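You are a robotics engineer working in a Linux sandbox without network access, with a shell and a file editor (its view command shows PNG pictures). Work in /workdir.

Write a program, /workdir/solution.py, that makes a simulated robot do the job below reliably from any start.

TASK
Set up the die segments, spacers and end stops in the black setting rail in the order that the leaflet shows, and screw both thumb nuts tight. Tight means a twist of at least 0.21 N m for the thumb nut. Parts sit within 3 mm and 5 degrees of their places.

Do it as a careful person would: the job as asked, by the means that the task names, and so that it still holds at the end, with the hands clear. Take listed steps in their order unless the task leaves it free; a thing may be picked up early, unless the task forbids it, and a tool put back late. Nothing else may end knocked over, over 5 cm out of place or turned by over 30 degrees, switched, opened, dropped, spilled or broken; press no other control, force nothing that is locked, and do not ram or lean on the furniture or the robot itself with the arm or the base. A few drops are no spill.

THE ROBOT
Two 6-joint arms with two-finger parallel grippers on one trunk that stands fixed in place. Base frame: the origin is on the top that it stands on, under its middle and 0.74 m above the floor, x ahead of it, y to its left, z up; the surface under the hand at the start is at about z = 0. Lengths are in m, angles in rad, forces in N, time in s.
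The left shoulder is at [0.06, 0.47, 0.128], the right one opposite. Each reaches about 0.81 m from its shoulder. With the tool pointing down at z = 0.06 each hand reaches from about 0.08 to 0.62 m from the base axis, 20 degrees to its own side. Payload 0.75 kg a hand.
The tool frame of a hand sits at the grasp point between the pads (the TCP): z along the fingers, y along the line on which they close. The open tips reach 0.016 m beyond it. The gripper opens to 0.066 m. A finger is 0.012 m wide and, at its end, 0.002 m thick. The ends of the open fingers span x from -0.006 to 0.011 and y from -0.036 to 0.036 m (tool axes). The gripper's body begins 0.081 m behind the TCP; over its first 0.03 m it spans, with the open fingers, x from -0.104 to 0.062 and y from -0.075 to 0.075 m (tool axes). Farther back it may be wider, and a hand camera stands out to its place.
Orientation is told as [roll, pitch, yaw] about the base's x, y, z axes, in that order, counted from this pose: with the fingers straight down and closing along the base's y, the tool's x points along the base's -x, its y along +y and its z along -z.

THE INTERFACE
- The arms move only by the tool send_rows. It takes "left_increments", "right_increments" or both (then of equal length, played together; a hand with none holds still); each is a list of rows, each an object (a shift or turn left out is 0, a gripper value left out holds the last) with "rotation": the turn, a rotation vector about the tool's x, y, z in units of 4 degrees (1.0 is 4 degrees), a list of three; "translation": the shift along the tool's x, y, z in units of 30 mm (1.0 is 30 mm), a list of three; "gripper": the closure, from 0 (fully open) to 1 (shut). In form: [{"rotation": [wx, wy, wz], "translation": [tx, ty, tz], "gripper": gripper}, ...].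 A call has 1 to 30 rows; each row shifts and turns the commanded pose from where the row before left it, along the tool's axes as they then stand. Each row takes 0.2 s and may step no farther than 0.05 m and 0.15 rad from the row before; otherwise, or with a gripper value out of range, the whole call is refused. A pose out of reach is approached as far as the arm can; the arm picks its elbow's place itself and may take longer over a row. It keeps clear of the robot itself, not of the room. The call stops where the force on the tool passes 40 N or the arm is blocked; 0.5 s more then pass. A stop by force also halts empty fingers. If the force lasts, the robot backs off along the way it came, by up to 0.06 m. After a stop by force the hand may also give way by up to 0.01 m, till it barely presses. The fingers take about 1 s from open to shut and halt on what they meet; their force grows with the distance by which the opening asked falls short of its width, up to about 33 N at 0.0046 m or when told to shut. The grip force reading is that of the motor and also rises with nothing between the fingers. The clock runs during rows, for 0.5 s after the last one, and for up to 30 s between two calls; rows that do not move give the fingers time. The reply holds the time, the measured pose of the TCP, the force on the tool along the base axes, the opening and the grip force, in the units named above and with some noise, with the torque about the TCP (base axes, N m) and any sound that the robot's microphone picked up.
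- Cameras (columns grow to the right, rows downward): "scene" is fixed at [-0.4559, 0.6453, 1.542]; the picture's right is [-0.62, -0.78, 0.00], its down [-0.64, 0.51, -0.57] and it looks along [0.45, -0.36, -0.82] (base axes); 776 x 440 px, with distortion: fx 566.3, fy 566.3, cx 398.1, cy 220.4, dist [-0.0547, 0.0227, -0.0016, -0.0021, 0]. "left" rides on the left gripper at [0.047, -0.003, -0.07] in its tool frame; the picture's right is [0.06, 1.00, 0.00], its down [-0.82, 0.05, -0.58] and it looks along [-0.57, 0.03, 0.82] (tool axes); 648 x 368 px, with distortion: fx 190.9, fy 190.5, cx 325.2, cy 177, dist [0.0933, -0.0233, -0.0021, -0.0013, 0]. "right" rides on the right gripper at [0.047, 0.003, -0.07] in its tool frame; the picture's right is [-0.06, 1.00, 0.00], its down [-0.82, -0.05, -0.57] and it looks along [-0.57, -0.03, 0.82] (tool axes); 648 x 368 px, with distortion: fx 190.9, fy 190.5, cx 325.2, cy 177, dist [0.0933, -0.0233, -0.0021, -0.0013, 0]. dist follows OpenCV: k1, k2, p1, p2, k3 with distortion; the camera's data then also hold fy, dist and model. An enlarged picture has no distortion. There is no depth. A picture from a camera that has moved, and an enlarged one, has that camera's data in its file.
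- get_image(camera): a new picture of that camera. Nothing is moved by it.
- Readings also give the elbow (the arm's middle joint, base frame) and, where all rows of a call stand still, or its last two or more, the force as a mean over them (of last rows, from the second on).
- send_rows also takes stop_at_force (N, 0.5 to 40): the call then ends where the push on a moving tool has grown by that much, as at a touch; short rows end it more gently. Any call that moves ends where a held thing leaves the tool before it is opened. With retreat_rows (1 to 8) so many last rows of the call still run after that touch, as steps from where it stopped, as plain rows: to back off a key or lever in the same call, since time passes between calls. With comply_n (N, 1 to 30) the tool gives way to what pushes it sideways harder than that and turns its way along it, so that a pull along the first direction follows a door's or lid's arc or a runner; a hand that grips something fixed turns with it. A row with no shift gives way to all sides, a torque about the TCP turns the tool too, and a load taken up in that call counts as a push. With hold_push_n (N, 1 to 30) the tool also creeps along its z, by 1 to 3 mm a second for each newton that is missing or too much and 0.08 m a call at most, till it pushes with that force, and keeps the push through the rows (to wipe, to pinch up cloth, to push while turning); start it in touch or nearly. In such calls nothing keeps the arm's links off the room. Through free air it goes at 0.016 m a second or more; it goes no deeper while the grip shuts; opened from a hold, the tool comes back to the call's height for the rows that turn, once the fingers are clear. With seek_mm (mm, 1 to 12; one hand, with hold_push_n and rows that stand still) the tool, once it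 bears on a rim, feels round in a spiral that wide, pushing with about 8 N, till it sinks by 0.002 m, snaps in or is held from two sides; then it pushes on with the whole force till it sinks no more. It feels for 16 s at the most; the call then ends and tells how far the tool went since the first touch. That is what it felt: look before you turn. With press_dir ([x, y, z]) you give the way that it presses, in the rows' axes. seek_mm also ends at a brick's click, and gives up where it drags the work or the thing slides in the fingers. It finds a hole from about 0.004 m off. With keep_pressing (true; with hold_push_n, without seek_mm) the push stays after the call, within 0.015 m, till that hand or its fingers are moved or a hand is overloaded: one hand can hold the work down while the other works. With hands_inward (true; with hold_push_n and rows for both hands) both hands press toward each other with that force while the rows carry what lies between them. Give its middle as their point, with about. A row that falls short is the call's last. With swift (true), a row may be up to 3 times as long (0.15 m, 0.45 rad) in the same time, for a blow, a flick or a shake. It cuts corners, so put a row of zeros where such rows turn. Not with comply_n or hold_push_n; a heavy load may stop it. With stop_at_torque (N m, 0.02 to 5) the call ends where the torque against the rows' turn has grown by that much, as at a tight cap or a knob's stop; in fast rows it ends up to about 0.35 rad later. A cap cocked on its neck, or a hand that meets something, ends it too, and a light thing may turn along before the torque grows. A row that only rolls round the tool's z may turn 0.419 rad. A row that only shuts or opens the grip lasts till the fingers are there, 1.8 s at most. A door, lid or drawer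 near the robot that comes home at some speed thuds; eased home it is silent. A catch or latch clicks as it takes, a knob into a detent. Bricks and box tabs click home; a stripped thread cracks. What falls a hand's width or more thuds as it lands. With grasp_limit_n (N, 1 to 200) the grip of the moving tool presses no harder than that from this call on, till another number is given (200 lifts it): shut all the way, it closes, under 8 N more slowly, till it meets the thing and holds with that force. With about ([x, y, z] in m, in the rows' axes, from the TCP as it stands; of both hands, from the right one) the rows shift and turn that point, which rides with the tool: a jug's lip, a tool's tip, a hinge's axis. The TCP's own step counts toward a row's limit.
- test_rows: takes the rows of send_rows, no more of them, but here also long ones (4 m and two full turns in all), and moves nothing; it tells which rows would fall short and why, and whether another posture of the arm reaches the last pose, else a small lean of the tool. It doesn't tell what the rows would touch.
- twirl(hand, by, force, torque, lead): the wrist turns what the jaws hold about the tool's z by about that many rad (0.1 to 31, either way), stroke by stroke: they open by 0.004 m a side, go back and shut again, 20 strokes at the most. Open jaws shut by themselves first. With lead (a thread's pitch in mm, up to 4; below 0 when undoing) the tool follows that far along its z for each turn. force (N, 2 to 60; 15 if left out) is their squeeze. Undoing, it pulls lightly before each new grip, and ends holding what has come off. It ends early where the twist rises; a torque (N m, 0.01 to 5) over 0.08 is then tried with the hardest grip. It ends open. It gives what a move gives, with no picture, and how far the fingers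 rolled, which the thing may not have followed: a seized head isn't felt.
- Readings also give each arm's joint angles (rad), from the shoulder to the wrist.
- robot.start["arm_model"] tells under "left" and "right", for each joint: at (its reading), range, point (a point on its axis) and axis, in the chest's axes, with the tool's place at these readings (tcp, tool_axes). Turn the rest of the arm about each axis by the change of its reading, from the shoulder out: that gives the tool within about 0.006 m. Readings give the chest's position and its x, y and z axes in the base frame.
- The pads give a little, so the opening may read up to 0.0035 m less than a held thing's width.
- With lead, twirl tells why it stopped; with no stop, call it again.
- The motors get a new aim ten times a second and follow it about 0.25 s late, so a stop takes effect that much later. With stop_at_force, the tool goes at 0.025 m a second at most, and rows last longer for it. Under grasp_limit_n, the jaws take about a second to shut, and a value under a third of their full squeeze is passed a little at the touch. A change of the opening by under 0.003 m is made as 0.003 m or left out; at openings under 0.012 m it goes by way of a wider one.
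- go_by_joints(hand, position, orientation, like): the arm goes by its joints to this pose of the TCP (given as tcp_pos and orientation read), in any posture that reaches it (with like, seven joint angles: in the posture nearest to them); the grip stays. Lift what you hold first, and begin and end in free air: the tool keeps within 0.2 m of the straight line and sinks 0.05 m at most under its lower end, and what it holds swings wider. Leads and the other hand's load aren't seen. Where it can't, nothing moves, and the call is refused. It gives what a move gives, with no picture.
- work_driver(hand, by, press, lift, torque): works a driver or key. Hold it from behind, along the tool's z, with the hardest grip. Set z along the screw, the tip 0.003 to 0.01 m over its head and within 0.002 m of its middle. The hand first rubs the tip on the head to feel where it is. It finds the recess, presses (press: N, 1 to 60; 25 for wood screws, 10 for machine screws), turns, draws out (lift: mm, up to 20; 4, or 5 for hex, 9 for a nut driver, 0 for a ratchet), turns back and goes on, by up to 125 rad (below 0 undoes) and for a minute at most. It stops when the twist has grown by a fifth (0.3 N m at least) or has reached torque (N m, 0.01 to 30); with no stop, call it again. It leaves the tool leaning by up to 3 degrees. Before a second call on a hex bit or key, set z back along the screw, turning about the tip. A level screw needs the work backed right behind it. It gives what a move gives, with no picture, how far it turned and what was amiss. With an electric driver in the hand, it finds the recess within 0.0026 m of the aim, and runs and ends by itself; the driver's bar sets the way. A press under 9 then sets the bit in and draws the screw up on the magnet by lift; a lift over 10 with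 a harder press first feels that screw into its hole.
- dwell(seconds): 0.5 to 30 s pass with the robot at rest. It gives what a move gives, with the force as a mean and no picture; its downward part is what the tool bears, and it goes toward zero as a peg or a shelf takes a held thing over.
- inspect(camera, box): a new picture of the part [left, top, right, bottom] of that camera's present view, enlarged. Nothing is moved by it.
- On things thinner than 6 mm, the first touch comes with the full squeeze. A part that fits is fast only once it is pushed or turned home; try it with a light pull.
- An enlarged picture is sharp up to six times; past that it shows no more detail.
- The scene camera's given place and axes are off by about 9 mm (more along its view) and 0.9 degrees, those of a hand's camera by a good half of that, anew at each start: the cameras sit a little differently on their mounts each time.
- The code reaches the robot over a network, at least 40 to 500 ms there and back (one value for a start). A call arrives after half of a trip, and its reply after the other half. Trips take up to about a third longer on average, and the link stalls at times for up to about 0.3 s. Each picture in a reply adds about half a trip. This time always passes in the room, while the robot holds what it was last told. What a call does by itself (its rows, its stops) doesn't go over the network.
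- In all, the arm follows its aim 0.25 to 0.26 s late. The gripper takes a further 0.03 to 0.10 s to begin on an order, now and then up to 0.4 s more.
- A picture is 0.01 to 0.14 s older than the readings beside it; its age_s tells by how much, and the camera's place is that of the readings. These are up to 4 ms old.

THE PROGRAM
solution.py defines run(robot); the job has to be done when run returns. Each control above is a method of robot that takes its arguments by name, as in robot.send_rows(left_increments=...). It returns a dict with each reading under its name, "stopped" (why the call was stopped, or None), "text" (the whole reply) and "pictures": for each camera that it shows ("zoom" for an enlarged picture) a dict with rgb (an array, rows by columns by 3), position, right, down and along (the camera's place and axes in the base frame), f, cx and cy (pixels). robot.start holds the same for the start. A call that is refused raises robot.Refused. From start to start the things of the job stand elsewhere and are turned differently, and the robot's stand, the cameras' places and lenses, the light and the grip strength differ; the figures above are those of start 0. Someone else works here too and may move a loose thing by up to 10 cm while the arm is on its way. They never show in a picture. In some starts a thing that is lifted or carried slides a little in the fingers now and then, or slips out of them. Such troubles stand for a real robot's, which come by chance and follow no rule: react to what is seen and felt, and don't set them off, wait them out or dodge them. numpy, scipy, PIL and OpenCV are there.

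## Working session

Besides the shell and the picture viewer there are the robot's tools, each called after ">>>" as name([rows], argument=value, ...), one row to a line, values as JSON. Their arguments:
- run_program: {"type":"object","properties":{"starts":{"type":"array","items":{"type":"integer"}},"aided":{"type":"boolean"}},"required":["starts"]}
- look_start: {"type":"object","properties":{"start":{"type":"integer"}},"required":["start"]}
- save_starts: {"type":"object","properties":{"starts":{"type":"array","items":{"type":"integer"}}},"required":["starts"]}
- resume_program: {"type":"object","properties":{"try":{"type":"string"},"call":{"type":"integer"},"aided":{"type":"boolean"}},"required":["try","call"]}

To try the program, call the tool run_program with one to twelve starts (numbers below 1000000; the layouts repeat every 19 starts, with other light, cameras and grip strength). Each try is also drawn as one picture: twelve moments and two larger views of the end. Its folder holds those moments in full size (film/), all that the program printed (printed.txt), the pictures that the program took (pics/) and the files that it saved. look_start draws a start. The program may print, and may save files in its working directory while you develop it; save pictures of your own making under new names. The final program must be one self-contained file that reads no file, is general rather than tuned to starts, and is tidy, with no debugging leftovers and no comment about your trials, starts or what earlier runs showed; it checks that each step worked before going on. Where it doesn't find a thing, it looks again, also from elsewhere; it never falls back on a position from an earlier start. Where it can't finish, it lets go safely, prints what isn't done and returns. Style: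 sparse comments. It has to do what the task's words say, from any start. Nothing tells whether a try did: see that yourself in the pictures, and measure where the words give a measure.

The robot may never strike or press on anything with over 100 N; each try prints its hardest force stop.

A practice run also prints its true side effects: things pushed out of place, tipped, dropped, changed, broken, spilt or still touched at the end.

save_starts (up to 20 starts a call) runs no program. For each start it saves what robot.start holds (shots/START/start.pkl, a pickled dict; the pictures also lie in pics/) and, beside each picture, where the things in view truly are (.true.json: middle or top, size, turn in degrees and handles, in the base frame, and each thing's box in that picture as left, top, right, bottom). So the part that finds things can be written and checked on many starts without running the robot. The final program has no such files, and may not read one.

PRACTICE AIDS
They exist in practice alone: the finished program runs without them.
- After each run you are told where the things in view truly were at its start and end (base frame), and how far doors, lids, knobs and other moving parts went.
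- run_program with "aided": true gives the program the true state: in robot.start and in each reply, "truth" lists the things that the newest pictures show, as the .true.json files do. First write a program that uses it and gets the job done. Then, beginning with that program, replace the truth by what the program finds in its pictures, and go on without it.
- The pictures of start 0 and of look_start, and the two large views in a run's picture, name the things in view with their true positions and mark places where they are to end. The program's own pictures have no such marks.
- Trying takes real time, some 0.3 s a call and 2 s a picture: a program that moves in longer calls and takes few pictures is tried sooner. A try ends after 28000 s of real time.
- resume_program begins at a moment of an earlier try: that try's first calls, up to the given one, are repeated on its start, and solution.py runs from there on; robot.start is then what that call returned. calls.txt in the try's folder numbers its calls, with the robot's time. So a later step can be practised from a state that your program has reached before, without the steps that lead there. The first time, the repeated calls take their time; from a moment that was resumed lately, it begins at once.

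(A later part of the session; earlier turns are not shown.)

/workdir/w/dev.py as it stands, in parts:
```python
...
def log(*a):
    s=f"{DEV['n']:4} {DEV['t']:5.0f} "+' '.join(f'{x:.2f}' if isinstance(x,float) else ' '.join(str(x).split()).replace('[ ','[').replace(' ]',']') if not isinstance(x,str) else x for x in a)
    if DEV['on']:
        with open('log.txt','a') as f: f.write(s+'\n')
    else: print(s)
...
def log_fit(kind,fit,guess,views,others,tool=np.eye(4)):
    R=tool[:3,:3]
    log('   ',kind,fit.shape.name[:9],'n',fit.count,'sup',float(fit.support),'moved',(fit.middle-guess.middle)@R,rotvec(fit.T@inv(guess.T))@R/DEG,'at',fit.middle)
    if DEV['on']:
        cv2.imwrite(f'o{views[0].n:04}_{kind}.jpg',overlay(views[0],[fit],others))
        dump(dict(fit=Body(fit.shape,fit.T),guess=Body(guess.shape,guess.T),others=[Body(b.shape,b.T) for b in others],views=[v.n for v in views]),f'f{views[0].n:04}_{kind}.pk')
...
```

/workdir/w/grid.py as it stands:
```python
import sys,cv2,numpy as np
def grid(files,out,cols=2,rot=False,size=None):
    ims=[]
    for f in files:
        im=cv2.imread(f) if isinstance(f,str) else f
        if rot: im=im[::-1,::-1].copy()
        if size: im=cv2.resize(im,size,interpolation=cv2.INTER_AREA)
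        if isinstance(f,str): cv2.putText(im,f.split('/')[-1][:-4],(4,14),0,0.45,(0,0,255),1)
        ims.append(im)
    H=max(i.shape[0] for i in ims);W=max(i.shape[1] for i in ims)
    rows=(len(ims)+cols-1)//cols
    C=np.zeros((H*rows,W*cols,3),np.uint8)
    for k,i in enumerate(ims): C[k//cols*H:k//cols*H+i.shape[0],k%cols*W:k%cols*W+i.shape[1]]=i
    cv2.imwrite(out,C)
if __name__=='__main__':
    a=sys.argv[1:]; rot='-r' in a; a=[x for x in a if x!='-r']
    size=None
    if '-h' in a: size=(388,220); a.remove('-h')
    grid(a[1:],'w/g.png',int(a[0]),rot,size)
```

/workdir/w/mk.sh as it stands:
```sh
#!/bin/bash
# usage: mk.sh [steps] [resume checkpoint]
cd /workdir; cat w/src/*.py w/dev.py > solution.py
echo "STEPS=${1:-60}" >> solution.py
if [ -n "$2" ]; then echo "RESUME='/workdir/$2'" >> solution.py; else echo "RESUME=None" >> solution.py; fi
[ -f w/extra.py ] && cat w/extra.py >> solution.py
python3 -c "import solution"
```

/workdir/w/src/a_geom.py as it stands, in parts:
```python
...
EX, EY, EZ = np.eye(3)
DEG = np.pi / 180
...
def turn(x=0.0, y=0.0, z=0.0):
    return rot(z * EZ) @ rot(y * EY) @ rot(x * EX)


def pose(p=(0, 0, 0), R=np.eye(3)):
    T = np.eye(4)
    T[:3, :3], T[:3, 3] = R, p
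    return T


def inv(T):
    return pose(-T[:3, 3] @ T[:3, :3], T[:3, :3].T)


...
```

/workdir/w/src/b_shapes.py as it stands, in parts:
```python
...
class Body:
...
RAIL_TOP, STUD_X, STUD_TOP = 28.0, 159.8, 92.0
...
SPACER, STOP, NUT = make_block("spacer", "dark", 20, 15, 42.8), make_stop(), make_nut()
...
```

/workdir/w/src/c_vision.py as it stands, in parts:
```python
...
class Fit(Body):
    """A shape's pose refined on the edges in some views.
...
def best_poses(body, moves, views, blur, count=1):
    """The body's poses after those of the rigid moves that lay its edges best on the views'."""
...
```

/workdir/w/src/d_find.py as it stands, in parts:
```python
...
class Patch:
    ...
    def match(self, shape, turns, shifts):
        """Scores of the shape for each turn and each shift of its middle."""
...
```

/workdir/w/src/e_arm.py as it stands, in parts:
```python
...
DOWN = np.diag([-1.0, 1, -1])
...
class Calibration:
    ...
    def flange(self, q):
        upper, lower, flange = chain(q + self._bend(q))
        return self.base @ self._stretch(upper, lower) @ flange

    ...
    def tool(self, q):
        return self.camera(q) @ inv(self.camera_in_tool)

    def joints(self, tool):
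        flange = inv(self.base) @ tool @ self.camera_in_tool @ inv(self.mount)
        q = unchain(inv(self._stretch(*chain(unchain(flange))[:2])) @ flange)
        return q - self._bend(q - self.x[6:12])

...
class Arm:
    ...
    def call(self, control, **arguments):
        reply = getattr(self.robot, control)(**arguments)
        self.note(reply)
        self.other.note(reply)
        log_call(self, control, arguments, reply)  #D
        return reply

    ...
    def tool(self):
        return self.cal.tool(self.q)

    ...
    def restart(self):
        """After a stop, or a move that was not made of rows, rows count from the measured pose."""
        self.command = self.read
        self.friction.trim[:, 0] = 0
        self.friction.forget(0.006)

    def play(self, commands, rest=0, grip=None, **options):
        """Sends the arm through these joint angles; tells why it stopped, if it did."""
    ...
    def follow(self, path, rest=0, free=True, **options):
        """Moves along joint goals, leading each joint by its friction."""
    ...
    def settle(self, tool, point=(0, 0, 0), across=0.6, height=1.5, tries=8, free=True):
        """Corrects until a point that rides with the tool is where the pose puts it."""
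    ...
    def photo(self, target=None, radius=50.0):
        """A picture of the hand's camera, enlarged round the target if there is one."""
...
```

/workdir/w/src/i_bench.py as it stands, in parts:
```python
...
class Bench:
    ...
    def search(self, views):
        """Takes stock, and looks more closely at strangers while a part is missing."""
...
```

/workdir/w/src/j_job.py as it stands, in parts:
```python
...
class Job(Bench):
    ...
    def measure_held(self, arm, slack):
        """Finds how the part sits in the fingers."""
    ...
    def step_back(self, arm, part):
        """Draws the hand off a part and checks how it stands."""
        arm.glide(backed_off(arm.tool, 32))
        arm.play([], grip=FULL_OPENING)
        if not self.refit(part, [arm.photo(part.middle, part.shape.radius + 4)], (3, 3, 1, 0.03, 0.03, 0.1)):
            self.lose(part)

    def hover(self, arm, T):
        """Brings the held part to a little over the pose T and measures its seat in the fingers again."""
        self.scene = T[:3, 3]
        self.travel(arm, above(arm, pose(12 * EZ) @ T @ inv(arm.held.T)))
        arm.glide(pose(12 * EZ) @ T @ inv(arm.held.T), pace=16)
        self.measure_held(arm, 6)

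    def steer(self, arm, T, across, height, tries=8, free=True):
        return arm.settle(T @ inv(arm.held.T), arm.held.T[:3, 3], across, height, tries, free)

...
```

View /workdir/w/g.png

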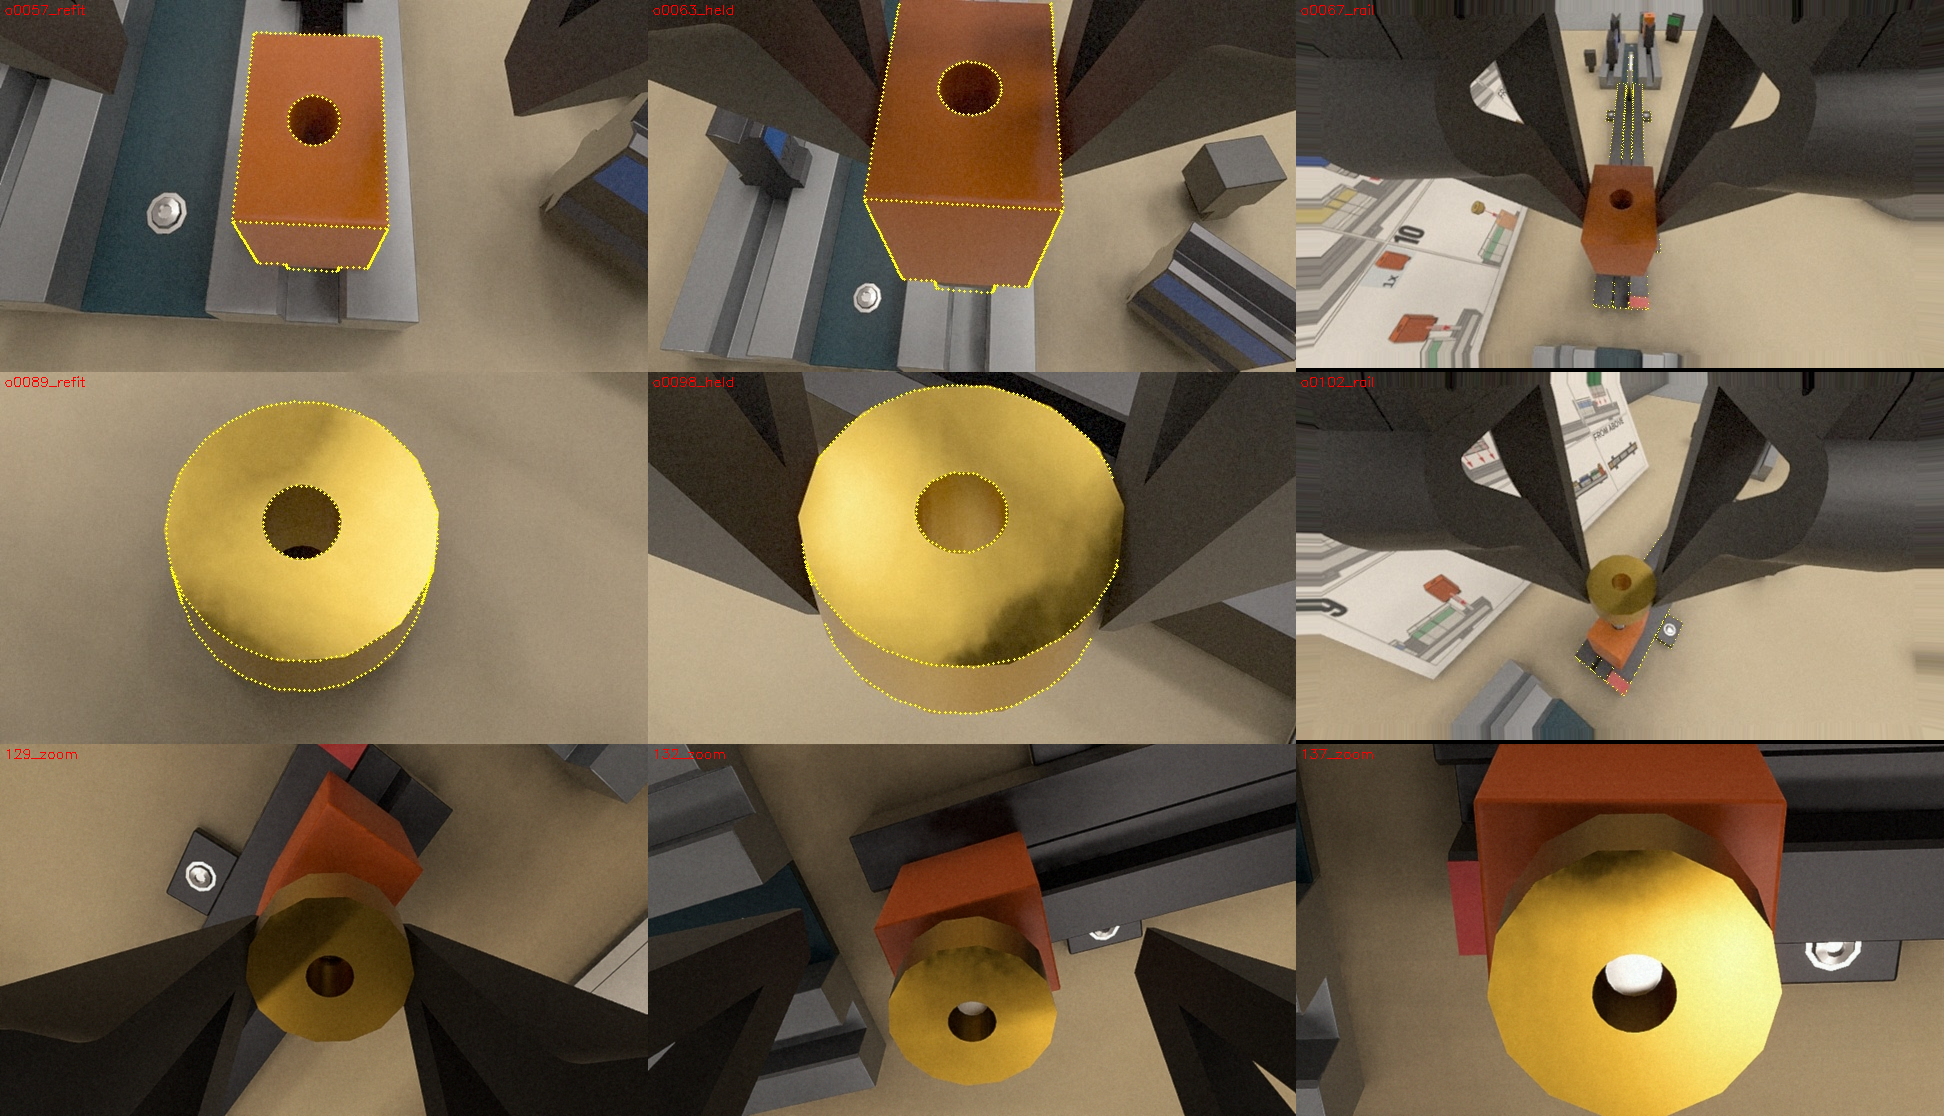

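```bash
cd /workdir && cat > w/extra.py <<'E'
NUT_OFFSET=3.8
def nut_z(self,arm,home,z):
    v=arm.photo(home[:3,3]*(1,1,0)+(z+9)*EZ,26)
    g=Body(NUT,pose(home[:3,3]*(1,1,0)+z*EZ))
    T=best_poses(g,np.array([pose(dz*EZ) for dz in np.arange(-14,14,.5)]),[v],3.)[0]
    f=Fit(NUT,T,[v],(),(1,1,3,.03,.03,.01),(2,1,.5)); log_fit('nut',f,g,[v],()); return f.T[2,3]
def screw_on(self, arm, home, place):
    mouth = pose((STUD_TOP - home[2, 3]) * EZ) @ home
    self.hover(arm, pose(3 * EZ) @ mouth)
    log('held',arm.held.T[:3,3],'flange in tool',(inv(arm.tool)@arm.cal.flange(arm.q))[:3,3])
    self.steer(arm, pose(2.5 * EZ) @ mouth, 0.5, 1.2)
    for d in (3,6,9,12,15):
        m=self.steer(arm, pose(-d * EZ) @ mouth, 3, 1.0, 3, False)
        if m[2]<-3: break
    self.measure_held(arm,3)
    z=(arm.tool@arm.held.T)[2,3]
    arm.play([],1,grip=44); z=nut_z(self,arm,home,z)
    for i in range(12):
        fl=inv(arm.tool)@arm.cal.flange(arm.q)
        q=arm.cal.joints(pose(home[:3,3]*(1,1,0)+(z+23)*EZ,DOWN)@inv(fl)); q[5]=-2.7
        arm.follow([np.r_[q[:5],a] for a in np.linspace(arm.q[5],-2.7,8)],1)
        arm.settle(arm.cal.tool(q),(0,0,8),1,1.2)
        arm.play([],1,grip=0)
        z=nut_z(self,arm,home,z)
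        q0=arm.q.copy()
        for k in range(3):
            r=arm.call('send_rows',left_increments=[{'rotation':[0,0,.2/(4*DEG)]}]*9,stop_at_torque=.3)
            arm.command=arm.command@pose(R=turn(z=1.8))
            log('roll',float(arm.q[5]-q0[5]),str(r['left_moment']),arm.opening,arm.tool[:3,3],arm.force)
            if r['stopped']: arm.restart(); break
        if r['stopped']:
            r=arm.call('dwell',seconds=1); log(str(r['left_moment']),float(arm.q[5]-q0[5]))
            for tq in (.3,.4,.5):
                r=arm.call('send_rows',left_increments=[{'rotation':[0,0,.04/(4*DEG)]}]*15,stop_at_torque=tq); arm.restart()
                log('roll',tq,float(arm.q[5]-q0[5]),str(r['left_moment']),arm.opening,arm.tool[:3,3],arm.force)
                nut_z(self,arm,home,z)
                if not r['stopped']: break
            arm.play([],1,grip=44); nut_z(self,arm,home,z); break
        arm.play([],1,grip=44)
    arm.held = None
    place.tight = True
    part = Body(NUT, home)
    self.parts.append(part)
    self.step_back(arm, part)
Job.screw_on=screw_on
E
w/mk.sh 5 runs/009_start2/c0084.pk
```

```text
(no output)
```

>>> resume_program(try="009_start2", call=84, aided=true)

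```text
start 2: the program ran to its end; ended at 378 s after 119 calls; force stops 0; side effects: none; picture: runs/010_start2/film.png
truly, at the start (base frame, m): end stop middle [0.318, 0.412, 0.047], turned -90.0 degrees; long yellow die segment middle [0.26, -0.081, 0.031], turned 30.0 degrees; short yellow die segment middle [0.317, 0.349, 0.044], turned -90.0 degrees; middle yellow die segment middle [0.438, 0.485, 0.031], turned -32.0 degrees; spacer block middle [0.21, 0.362, 0.022], turned 103.0 degrees; middle blue die segment middle [0.272, -0.03, 0.031], turned 28.0 degrees; long blue die segment middle [0.233, 0.414, 0.031], turned -36.0 degrees; short blue die segment middle [0.402, 0.371, 0.044], turned -90.0 degrees; spacer block middle [0.455, -0.336, 0.022], turned 92.0 degrees; short green die segment middle [0.317, -0.408, 0.044], turned -90.0 degrees; middle green die segment middle [0.325, -0.55, 0.031], turned 13.0 degrees; long green die segment middle [0.239, -0.53, 0.031], turned 141.0 degrees; end stop middle [0.318, -0.472, 0.047], turned -90.0 degrees; thumb nut middle [0.441, 0.029, 0.009], turned 63.0 degrees; thumb nut middle [0.109, -0.009, 0.009], turned -179.0 degrees; longest yellow die segment middle [0.402, 0.302, 0.044], turned -90.0 degrees
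truly, at the end (base frame, m): end stop middle [0.36, 0.13, 0.047], turned -90.0 degrees; long yellow die segment middle [0.228, -0.206, 0.012], turned 42.0 degrees; short yellow die segment middle [0.317, 0.349, 0.044], turned -90.0 degrees; middle yellow die segment middle [0.438, 0.485, 0.031], turned -32.0 degrees; spacer block middle [0.21, 0.362, 0.022], turned 103.0 degrees; middle blue die segment middle [0.272, -0.03, 0.031], turned 28.0 degrees; long blue die segment middle [0.233, 0.414, 0.031], turned -36.0 degrees; short blue die segment middle [0.402, 0.371, 0.044], turned -90.0 degrees; spacer block middle [0.455, -0.336, 0.022], turned 92.0 degrees; short green die segment middle [0.317, -0.408, 0.044], turned -90.0 degrees; middle green die segment middle [0.325, -0.55, 0.031], turned 13.0 degrees; long green die segment middle [0.239, -0.53, 0.031], turned 141.0 degrees; end stop middle [0.318, -0.472, 0.047], turned -90.0 degrees; thumb nut middle [0.36, 0.13, 0.083], turned 119.0 degrees; thumb nut middle [0.109, -0.009, 0.009], turned -179.0 degrees; longest blue die segment middle [0.403, -0.337, 0.044], turned -90.0 degrees
```

```bash
cd /workdir && cat > w/lg.py <<'E'
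import sys,re
# compact log: runs of settle lines are shown as their count and last miss
L=open(sys.argv[1] if '/' in sys.argv[1] else f'/workdir/runs/{sys.argv[1]}/log.txt').read().split('\n')
a,b=(int(sys.argv[2]),int(sys.argv[3])) if len(sys.argv)>3 else (0,1e9)
run=[];n=0
for l in L:
    m=re.match(r' *(\d+) +\d+ ',l); n=int(m[1]) if m else n
    if not a<=n<=b: continue
    if ' settle ' in l: run.append(re.search(r'\[.*?\]',l)[0]); continue
    if run: print(f'{"":14}settle',' '.join(run)); run=[]
    if 'identify' in l and n<60 or 'CHECKP' in l or l.startswith('    ~') or not l: continue
    print(re.sub(r'  +','  ',l)[:200])
E
python3 w/lg.py 010_start2
```

```text
  84  0 FILL thumb nut [-159.8 0. 74.] from [-59.6 81.1 8.6] up [-0. 0. 1.]
  84  0  picking left cost 1.66 2.24 grip z [0. 0. -1.] y [0.9 0.5 0.]
  89  162  refit thumb nut n 215 sup 0.88 moved [0. -0.1 0.1] [0.2 0.1 -0.] at [-59.6 80.9 8.7]
              settle [-0.4 -1.2 -4.8] [0.8 -0.3 1.9] [2.2 0.9 6.1] [1.3 1.2 3.6] [0.3 0.4 0.7]
  95  169  gripped 27.00 29.50
  97  171  held thumb nut n 170 sup 0.99 moved [-1.2 0. 1.4] [-0.1 0.6 0.] at [-63.1 75.6 120.6]
  97  171  to [-159.8 0. 74.] [0. 0. 1.] True
 100  176  held thumb nut n 170 sup 0.92 moved [-0.2 -0. 0.2] [-0.1 0.1 -0.] at [-159.3 -0.5 120.5]
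 100  176 held [-5.1 0.1 24.6] flange in tool [-4.4 -0.6 0.4]
              settle [-0.4 -0.5 -17.1] [-0.8 -0.4 -0.5] [-0.2 0. -0.] [-0.2 0. -5.5] [0.3 -0.5 -0.4] [0.3 -0.5 -3.4] [0.6 -0.2 -1.] [0.6 -0.2 -4.] [-0.1 -0.7 -0.7] [-0.1 -0.7 -3.7] [0.1 -0.8 -2.] [0.1 -0.7 -2.1] [0.1 -0.8 -2.1] [0.1 -0.8 -5.1] [0.1 -0.8 -5.] [0.1 -0.8 -5.] [0.1 -0.8 -5.]
 112  186  held thumb nut n 170 sup 0.93 moved [0.1 0. 0.] [0.1 0.5 -0.] at [-159.9 -0.2 90.9]
 114  188  nut thumb nut n 185 sup 0.89 moved [0.1 0.1 -0.1] [-0.2 -0.1 0.] at [-159.7 0.1 90.9]
              settle [1.4 0.8 0.4] [0.7 1.3 1.] [1.4 0.5 1.3] [-0.1 -0.5 0.2]
 120  198  nut thumb nut n 151 sup 0.94 moved [0.6 0.7 0.1] [0.1 -0. 0.] at [-159.2 0.7 91.]
 121  200 roll 1.79 [0.05, -0.08, 0.01] 28.80 [-159. -2.9 104.8] [-3.5 4. 0.3]
 122  203 roll 3.59 [-0.12, -0.22, 0.0] 28.80 [-162.7 2. 104.] [-6.1 6. -0.7]
 123  205 roll 5.39 [-0.21, -0.26, 0.01] 28.80 [-156.9 4. 103.9] [-4.8 5.4 0.6]
              settle [-0.2 -0. 1.]
 128  218  nut thumb nut n 150 sup 0.93 moved [0.5 0.7 -1.1] [0. 0. 0.] at [-159.3 0.7 89.9]
 129  221 roll 1.79 [0.29, 0.1, 0.03] 29.00 [-159.4 -2.9 103.9] [4. -3.9 -0.8]
 130  223 roll 3.59 [-0.26, 0.0, 0.0] 29.00 [-162.2 1.5 103.8] [-0.2 -0.7 -0.7]
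 131  226 roll 5.39 [-0.12, -0.14, -0.01] 29.00 [-157.1 3.5 103.4] [-2.1 1.5 -0.7]
              settle [0.1 -0.3 0.6]
 136  238  nut thumb nut n 149 sup 0.92 moved [0.5 0.6 -0.8] [-0. -0.1 0.] at [-159.3 0.6 89.1]
 137  241 roll 1.79 [0.22, 0.11, 0.06] 29.00 [-159.5 -2.8 103.3] [2.8 -3.1 -0.4]
 138  244 roll 3.59 [-0.25, 0.0, 0.01] 29.00 [-162.3 1.7 103.1] [0.1 -1.2 0.8]
 139  246 roll 5.39 [-0.36, -0.04, 0.02] 29.00 [-157.1 3.5 102.8] [-2.2 3. 0.1]
              settle [-0.4 -0.5 -0.1]
 144  259  nut thumb nut n 131 sup 0.94 moved [0.4 0.8 -1.2] [-0.1 -0. 0.] at [-159.4 0.8 87.9]
 145  262 roll 1.79 [0.04, 0.04, 0.02] 27.00 [-159.4 -3.7 103.3] [0.5 -1.1 0.]
 146  264 roll 3.59 [-0.26, 0.01, 0.02] 27.00 [-162.9 1.9 102.9] [-1.9 3.8 -1.6]
 147  266 roll 5.39 [-0.09, 0.0, 0.05] 27.00 [-156.7 4.2 102.5] [0.4 0.9 -0.2]
              settle [-0.7 -0.5 -0.4]
 152  279  nut thumb nut n 123 sup 0.93 moved [0.6 0.8 -1.4] [0.1 0.1 0.] at [-159.2 0.8 86.5]
 153  282 roll 1.80 [-0.18, -0.16, 0.0] 27.20 [-159.2 -3.8 102.3] [-2.5 2.3 0.5]
 154  284 roll 3.59 [-0.1, 0.19, 0.02] 27.00 [-163.5 1.9 102.3] [0. 0.3 -0.2]
 155  287 roll 5.39 [0.03, 0.15, 0.03] 27.00 [-156.8 4.6 102.] [2.8 -4.6 0.2]
              settle [-0.8 -0.7 -1.4] [-0.1 -0.2 -0.6]
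 161  300  nut thumb nut n 130 sup 0.93 moved [0.3 0.8 -0.9] [0.2 -0.2 0.] at [-159.5 0.8 85.6]
 162  303 roll 1.80 [-0.15, 0.1, 0.06] 27.20 [-159.1 -4.2 100.8] [4.2 -3. 4.4]
 163  306 roll 3.60 [0.09, 0.34, 0.07] 27.00 [-163.6 1.9 100.4] [3.8 -3.2 0.3]
 164  308 roll 5.40 [-0.34, -0.03, 0.03] 27.00 [-156.8 4.8 100.1] [0.6 0.4 -0.1]
              settle [-0.6 -0.2 -0.3]
 169  321  nut thumb nut n 130 sup 0.93 moved [0.5 0.7 -1.] [0. 0.1 0.] at [-159.3 0.7 84.6]
 170  324 roll 1.79 [-0.13, -0.14, 0.01] 27.20 [-159.1 -4.1 100.] [-0.6 -0.4 0.1]
 171  326 roll 3.59 [-0.05, 0.11, 0.07] 27.00 [-163.4 1.7 99.7] [0.5 1. -0.4]
 172  329 roll 5.38 [0.13, 0.14, 0.09] 27.00 [-156.8 4.6 99.3] [1.7 -1.8 -1.1]
              settle [-0.7 -0.8 -1.2] [0.1 -0.2 -0.2]
 178  342  nut thumb nut n 132 sup 0.91 moved [0.5 0.4 -1.] [-0.2 0.2 -0.] at [-159.3 0.4 83.6]
 179  344  STOP send_rows stopped in row 3 (left hand): the torque grew by the amount asked; the commanded pose is now the measured one time: 344.0 | left_tcp_pos: [0.3624, 0.1264, 0.0959] | left_orie
 179  344 roll 0.31 [0.22, 0.19, 0.01] 28.30 [-155.8 0.1 99.] [2.5 -4.2 2.6]
 180  346 [0.24, 0.29, 0.12] 0.30
 181  347  STOP send_rows stopped in row 3 (left hand): the torque grew by the amount asked; the commanded pose is now the measured one time: 346.8 | left_tcp_pos: [0.3624, 0.126, 0.0959] | left_orien
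 181  347 roll 0.30 0.30 [0.16, 0.15, -0.01] 27.80 [-155.4 0.1 99.] [0.6 -0.4 -1.4]
 182  347  nut thumb nut n 130 sup 0.93 moved [0.6 0.5 0.1] [-0.2 0.1 -0.] at [-159.2 0.5 83.7]
 183  348  STOP send_rows stopped in row 3 (left hand): the torque grew by the amount asked; the commanded pose is now the measured one time: 348.3 | left_tcp_pos: [0.3624, 0.1254, 0.096] | left_orien
 183  348 roll 0.40 0.31 [0.21, 0.13, -0.04] 27.80 [-154.8 0.1 99.2] [1.3 -1.2 0.]
 184  348  nut thumb nut n 130 sup 0.94 moved [0.4 0.5 -0.] [-0.2 0.1 -0.] at [-159.4 0.5 83.6]
 185  350  STOP send_rows stopped in row 4 (left hand): the torque grew by the amount asked; the commanded pose is now the measured one time: 349.9 | left_tcp_pos: [0.3623, 0.1246, 0.0958] | left_orie
 185  350 roll 0.50 0.34 [0.05, 0.1, -0.05] 27.80 [-154. -0.1 99.] [0. -0.1 -0.1]
 186  350  nut thumb nut n 131 sup 0.92 moved [0.7 0.6 -0.1] [-0.1 0. -0.] at [-159.1 0.6 83.5]
 188  351  nut thumb nut n 186 sup 0.93 moved [0.7 0.6 -0.1] [-0.2 -0.1 -0.] at [-159.1 0.6 83.5]
 191  354  refit thumb nut n 219 sup 0.95 moved [0.6 0.4 0.5] [-0.1 -0.1 0.3] at [-159.2 0.4 83.5]
 191  354 FILL yellow 40 mm die segment [-121.4 0. 13.] from [50.9 -100. 30.9] up [0. -0. 1.]
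 191  354  picking right cost 0.92 2.79 grip z [0.3 -0. -0.9] y [-0. -1. 0.]
 197  368  refit yellow 40 n 243 sup 0.95 moved [-0.1 -0.1 -0.2] [-0.1 -0.1 0.4] at [50.8 -100. 30.6]
              settle [2.2 2.6 -5.1] [0.4 1. -0.7] [1.5 0.4 1.] [-0.1 -0.8 0.2]
 202  375  gripped 15.50 16.00
 203  378  STOP send_rows stopped in row 8 (right hand): the held thing left the tool; the commanded pose is now the measured one time: 377.6 | left_tcp_pos: [0.2947, 0.5893, 0.2241] | left_orientatio
 203  378  SOUND heard: thud
 203  378 Traceback (most recent call last):
  File "solution.py", line 1732, in run
  job.work()
  File "solution.py", line 1662, in work
  self.fill(self.unfinished()[0])
  File "solution.py", line 1638, in fill
  self.pick_up(arm, part, grip)
  File "solution.py", line 1548, in pick_up
  self.rise(arm)
  File "solution.py", line 1331, in rise
  raise Failed(f"the {arm.side} arm was stopped on the way up: {stopped}")
<run_path>.Failed: the right arm was stopped on the way up: stopped in row 8 (right hand): the held thing left the tool; the commanded pose is now the measured one
```

```bash
cd /workdir && tail -9 runs/010_start2/calls.log; ls runs/010_start2/film; D=runs/010_start2; python3 w/grid.py 3 $D/o0120* $D/o0182* $D/o0197*
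```

```text
195 366.7 right get_image [51.01, -107.89, 135.12] q [1.2535, 0.1095, 1.8042, -0.3414, 0.9406, -2.2597] c [1.2521, 0.1254, 1.7949, -0.3427, 0.9355, -2.2702] w 66.0 None F [-1.3, -4.0, 0.7]
196 368.4 right send_rows [50.65, -106.65, 86.6] q [1.2484, 0.1795, 1.8826, -0.3682, 0.8044, -2.2225] c [1.2413, 0.1943, 1.8847, -0.367, 0.7973, -2.2264] w 66.0 0.1 F [0.7, 1.5, 2.5]
197 368.4 right inspect [50.65, -106.65, 86.6] q [1.2484, 0.1795, 1.8826, -0.3682, 0.8044, -2.2225] c [1.2413, 0.1943, 1.8847, -0.367, 0.7973, -2.2264] w 66.0 None F [0.7, 1.5, 2.5]
198 370.0 right send_rows [50.67, -106.31, 85.8] q [1.2479, 0.1802, 1.8853, -0.3708, 0.7993, -2.222] c [1.2413, 0.1943, 1.8847, -0.367, 0.7973, -2.2264] w 40.0 0.1 F [-0.1, 0.8, 4.0]
199 370.8 right send_rows [52.46, -104.69, 81.44] q [1.2414, 0.185, 1.894, -0.3696, 0.7874, -2.2338] c [1.2348, 0.2018, 1.8927, -0.3608, 0.783, -2.2429] w 40.0 0.0 F [-0.3, 0.9, 3.3]
200 372.5 right send_rows [51.34, -104.01, 51.73] q [1.2383, 0.2385, 1.9313, -0.3941, 0.6969, -2.193] c [1.2332, 0.2513, 1.9293, -0.386, 0.7016, -2.2019] w 40.0 0.1 F [0.4, 1.5, 3.6]
201 373.3 right send_rows [52.91, -102.84, 52.54] q [1.2342, 0.237, 1.9288, -0.389, 0.7062, -2.1971] c [1.2324, 0.2226, 1.9135, -0.382, 0.7124, -2.2071] w 40.0 0.0 F [-0.2, -0.4, -5.4]
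202 374.8 right send_rows [52.59, -102.64, 53.03] q [1.2333, 0.2365, 1.9276, -0.3864, 0.7062, -2.1994] c [1.2324, 0.2226, 1.9135, -0.382, 0.7124, -2.2071] w 15.5 33.2 F [0.1, -0.6, 0.0]
203 377.6 right send_rows [51.82, -102.22, 164.59] q [1.234, 0.0919, 1.7204, -0.3059, 1.0454, -2.326] c [1.2317, 0.0745, 1.7098, -0.2986, 1.0485, -2.3379] w 0.0 25.7 F [0.9, -1.7, -0.9]
00_0s.png
01_22s.png
02_40s.png
03_61s.png
04_83s.png
05_130s.png
06_162s.png
07_194s.png
08_234s.png
09_278s.png
10_337s.png
11_378s.png
```

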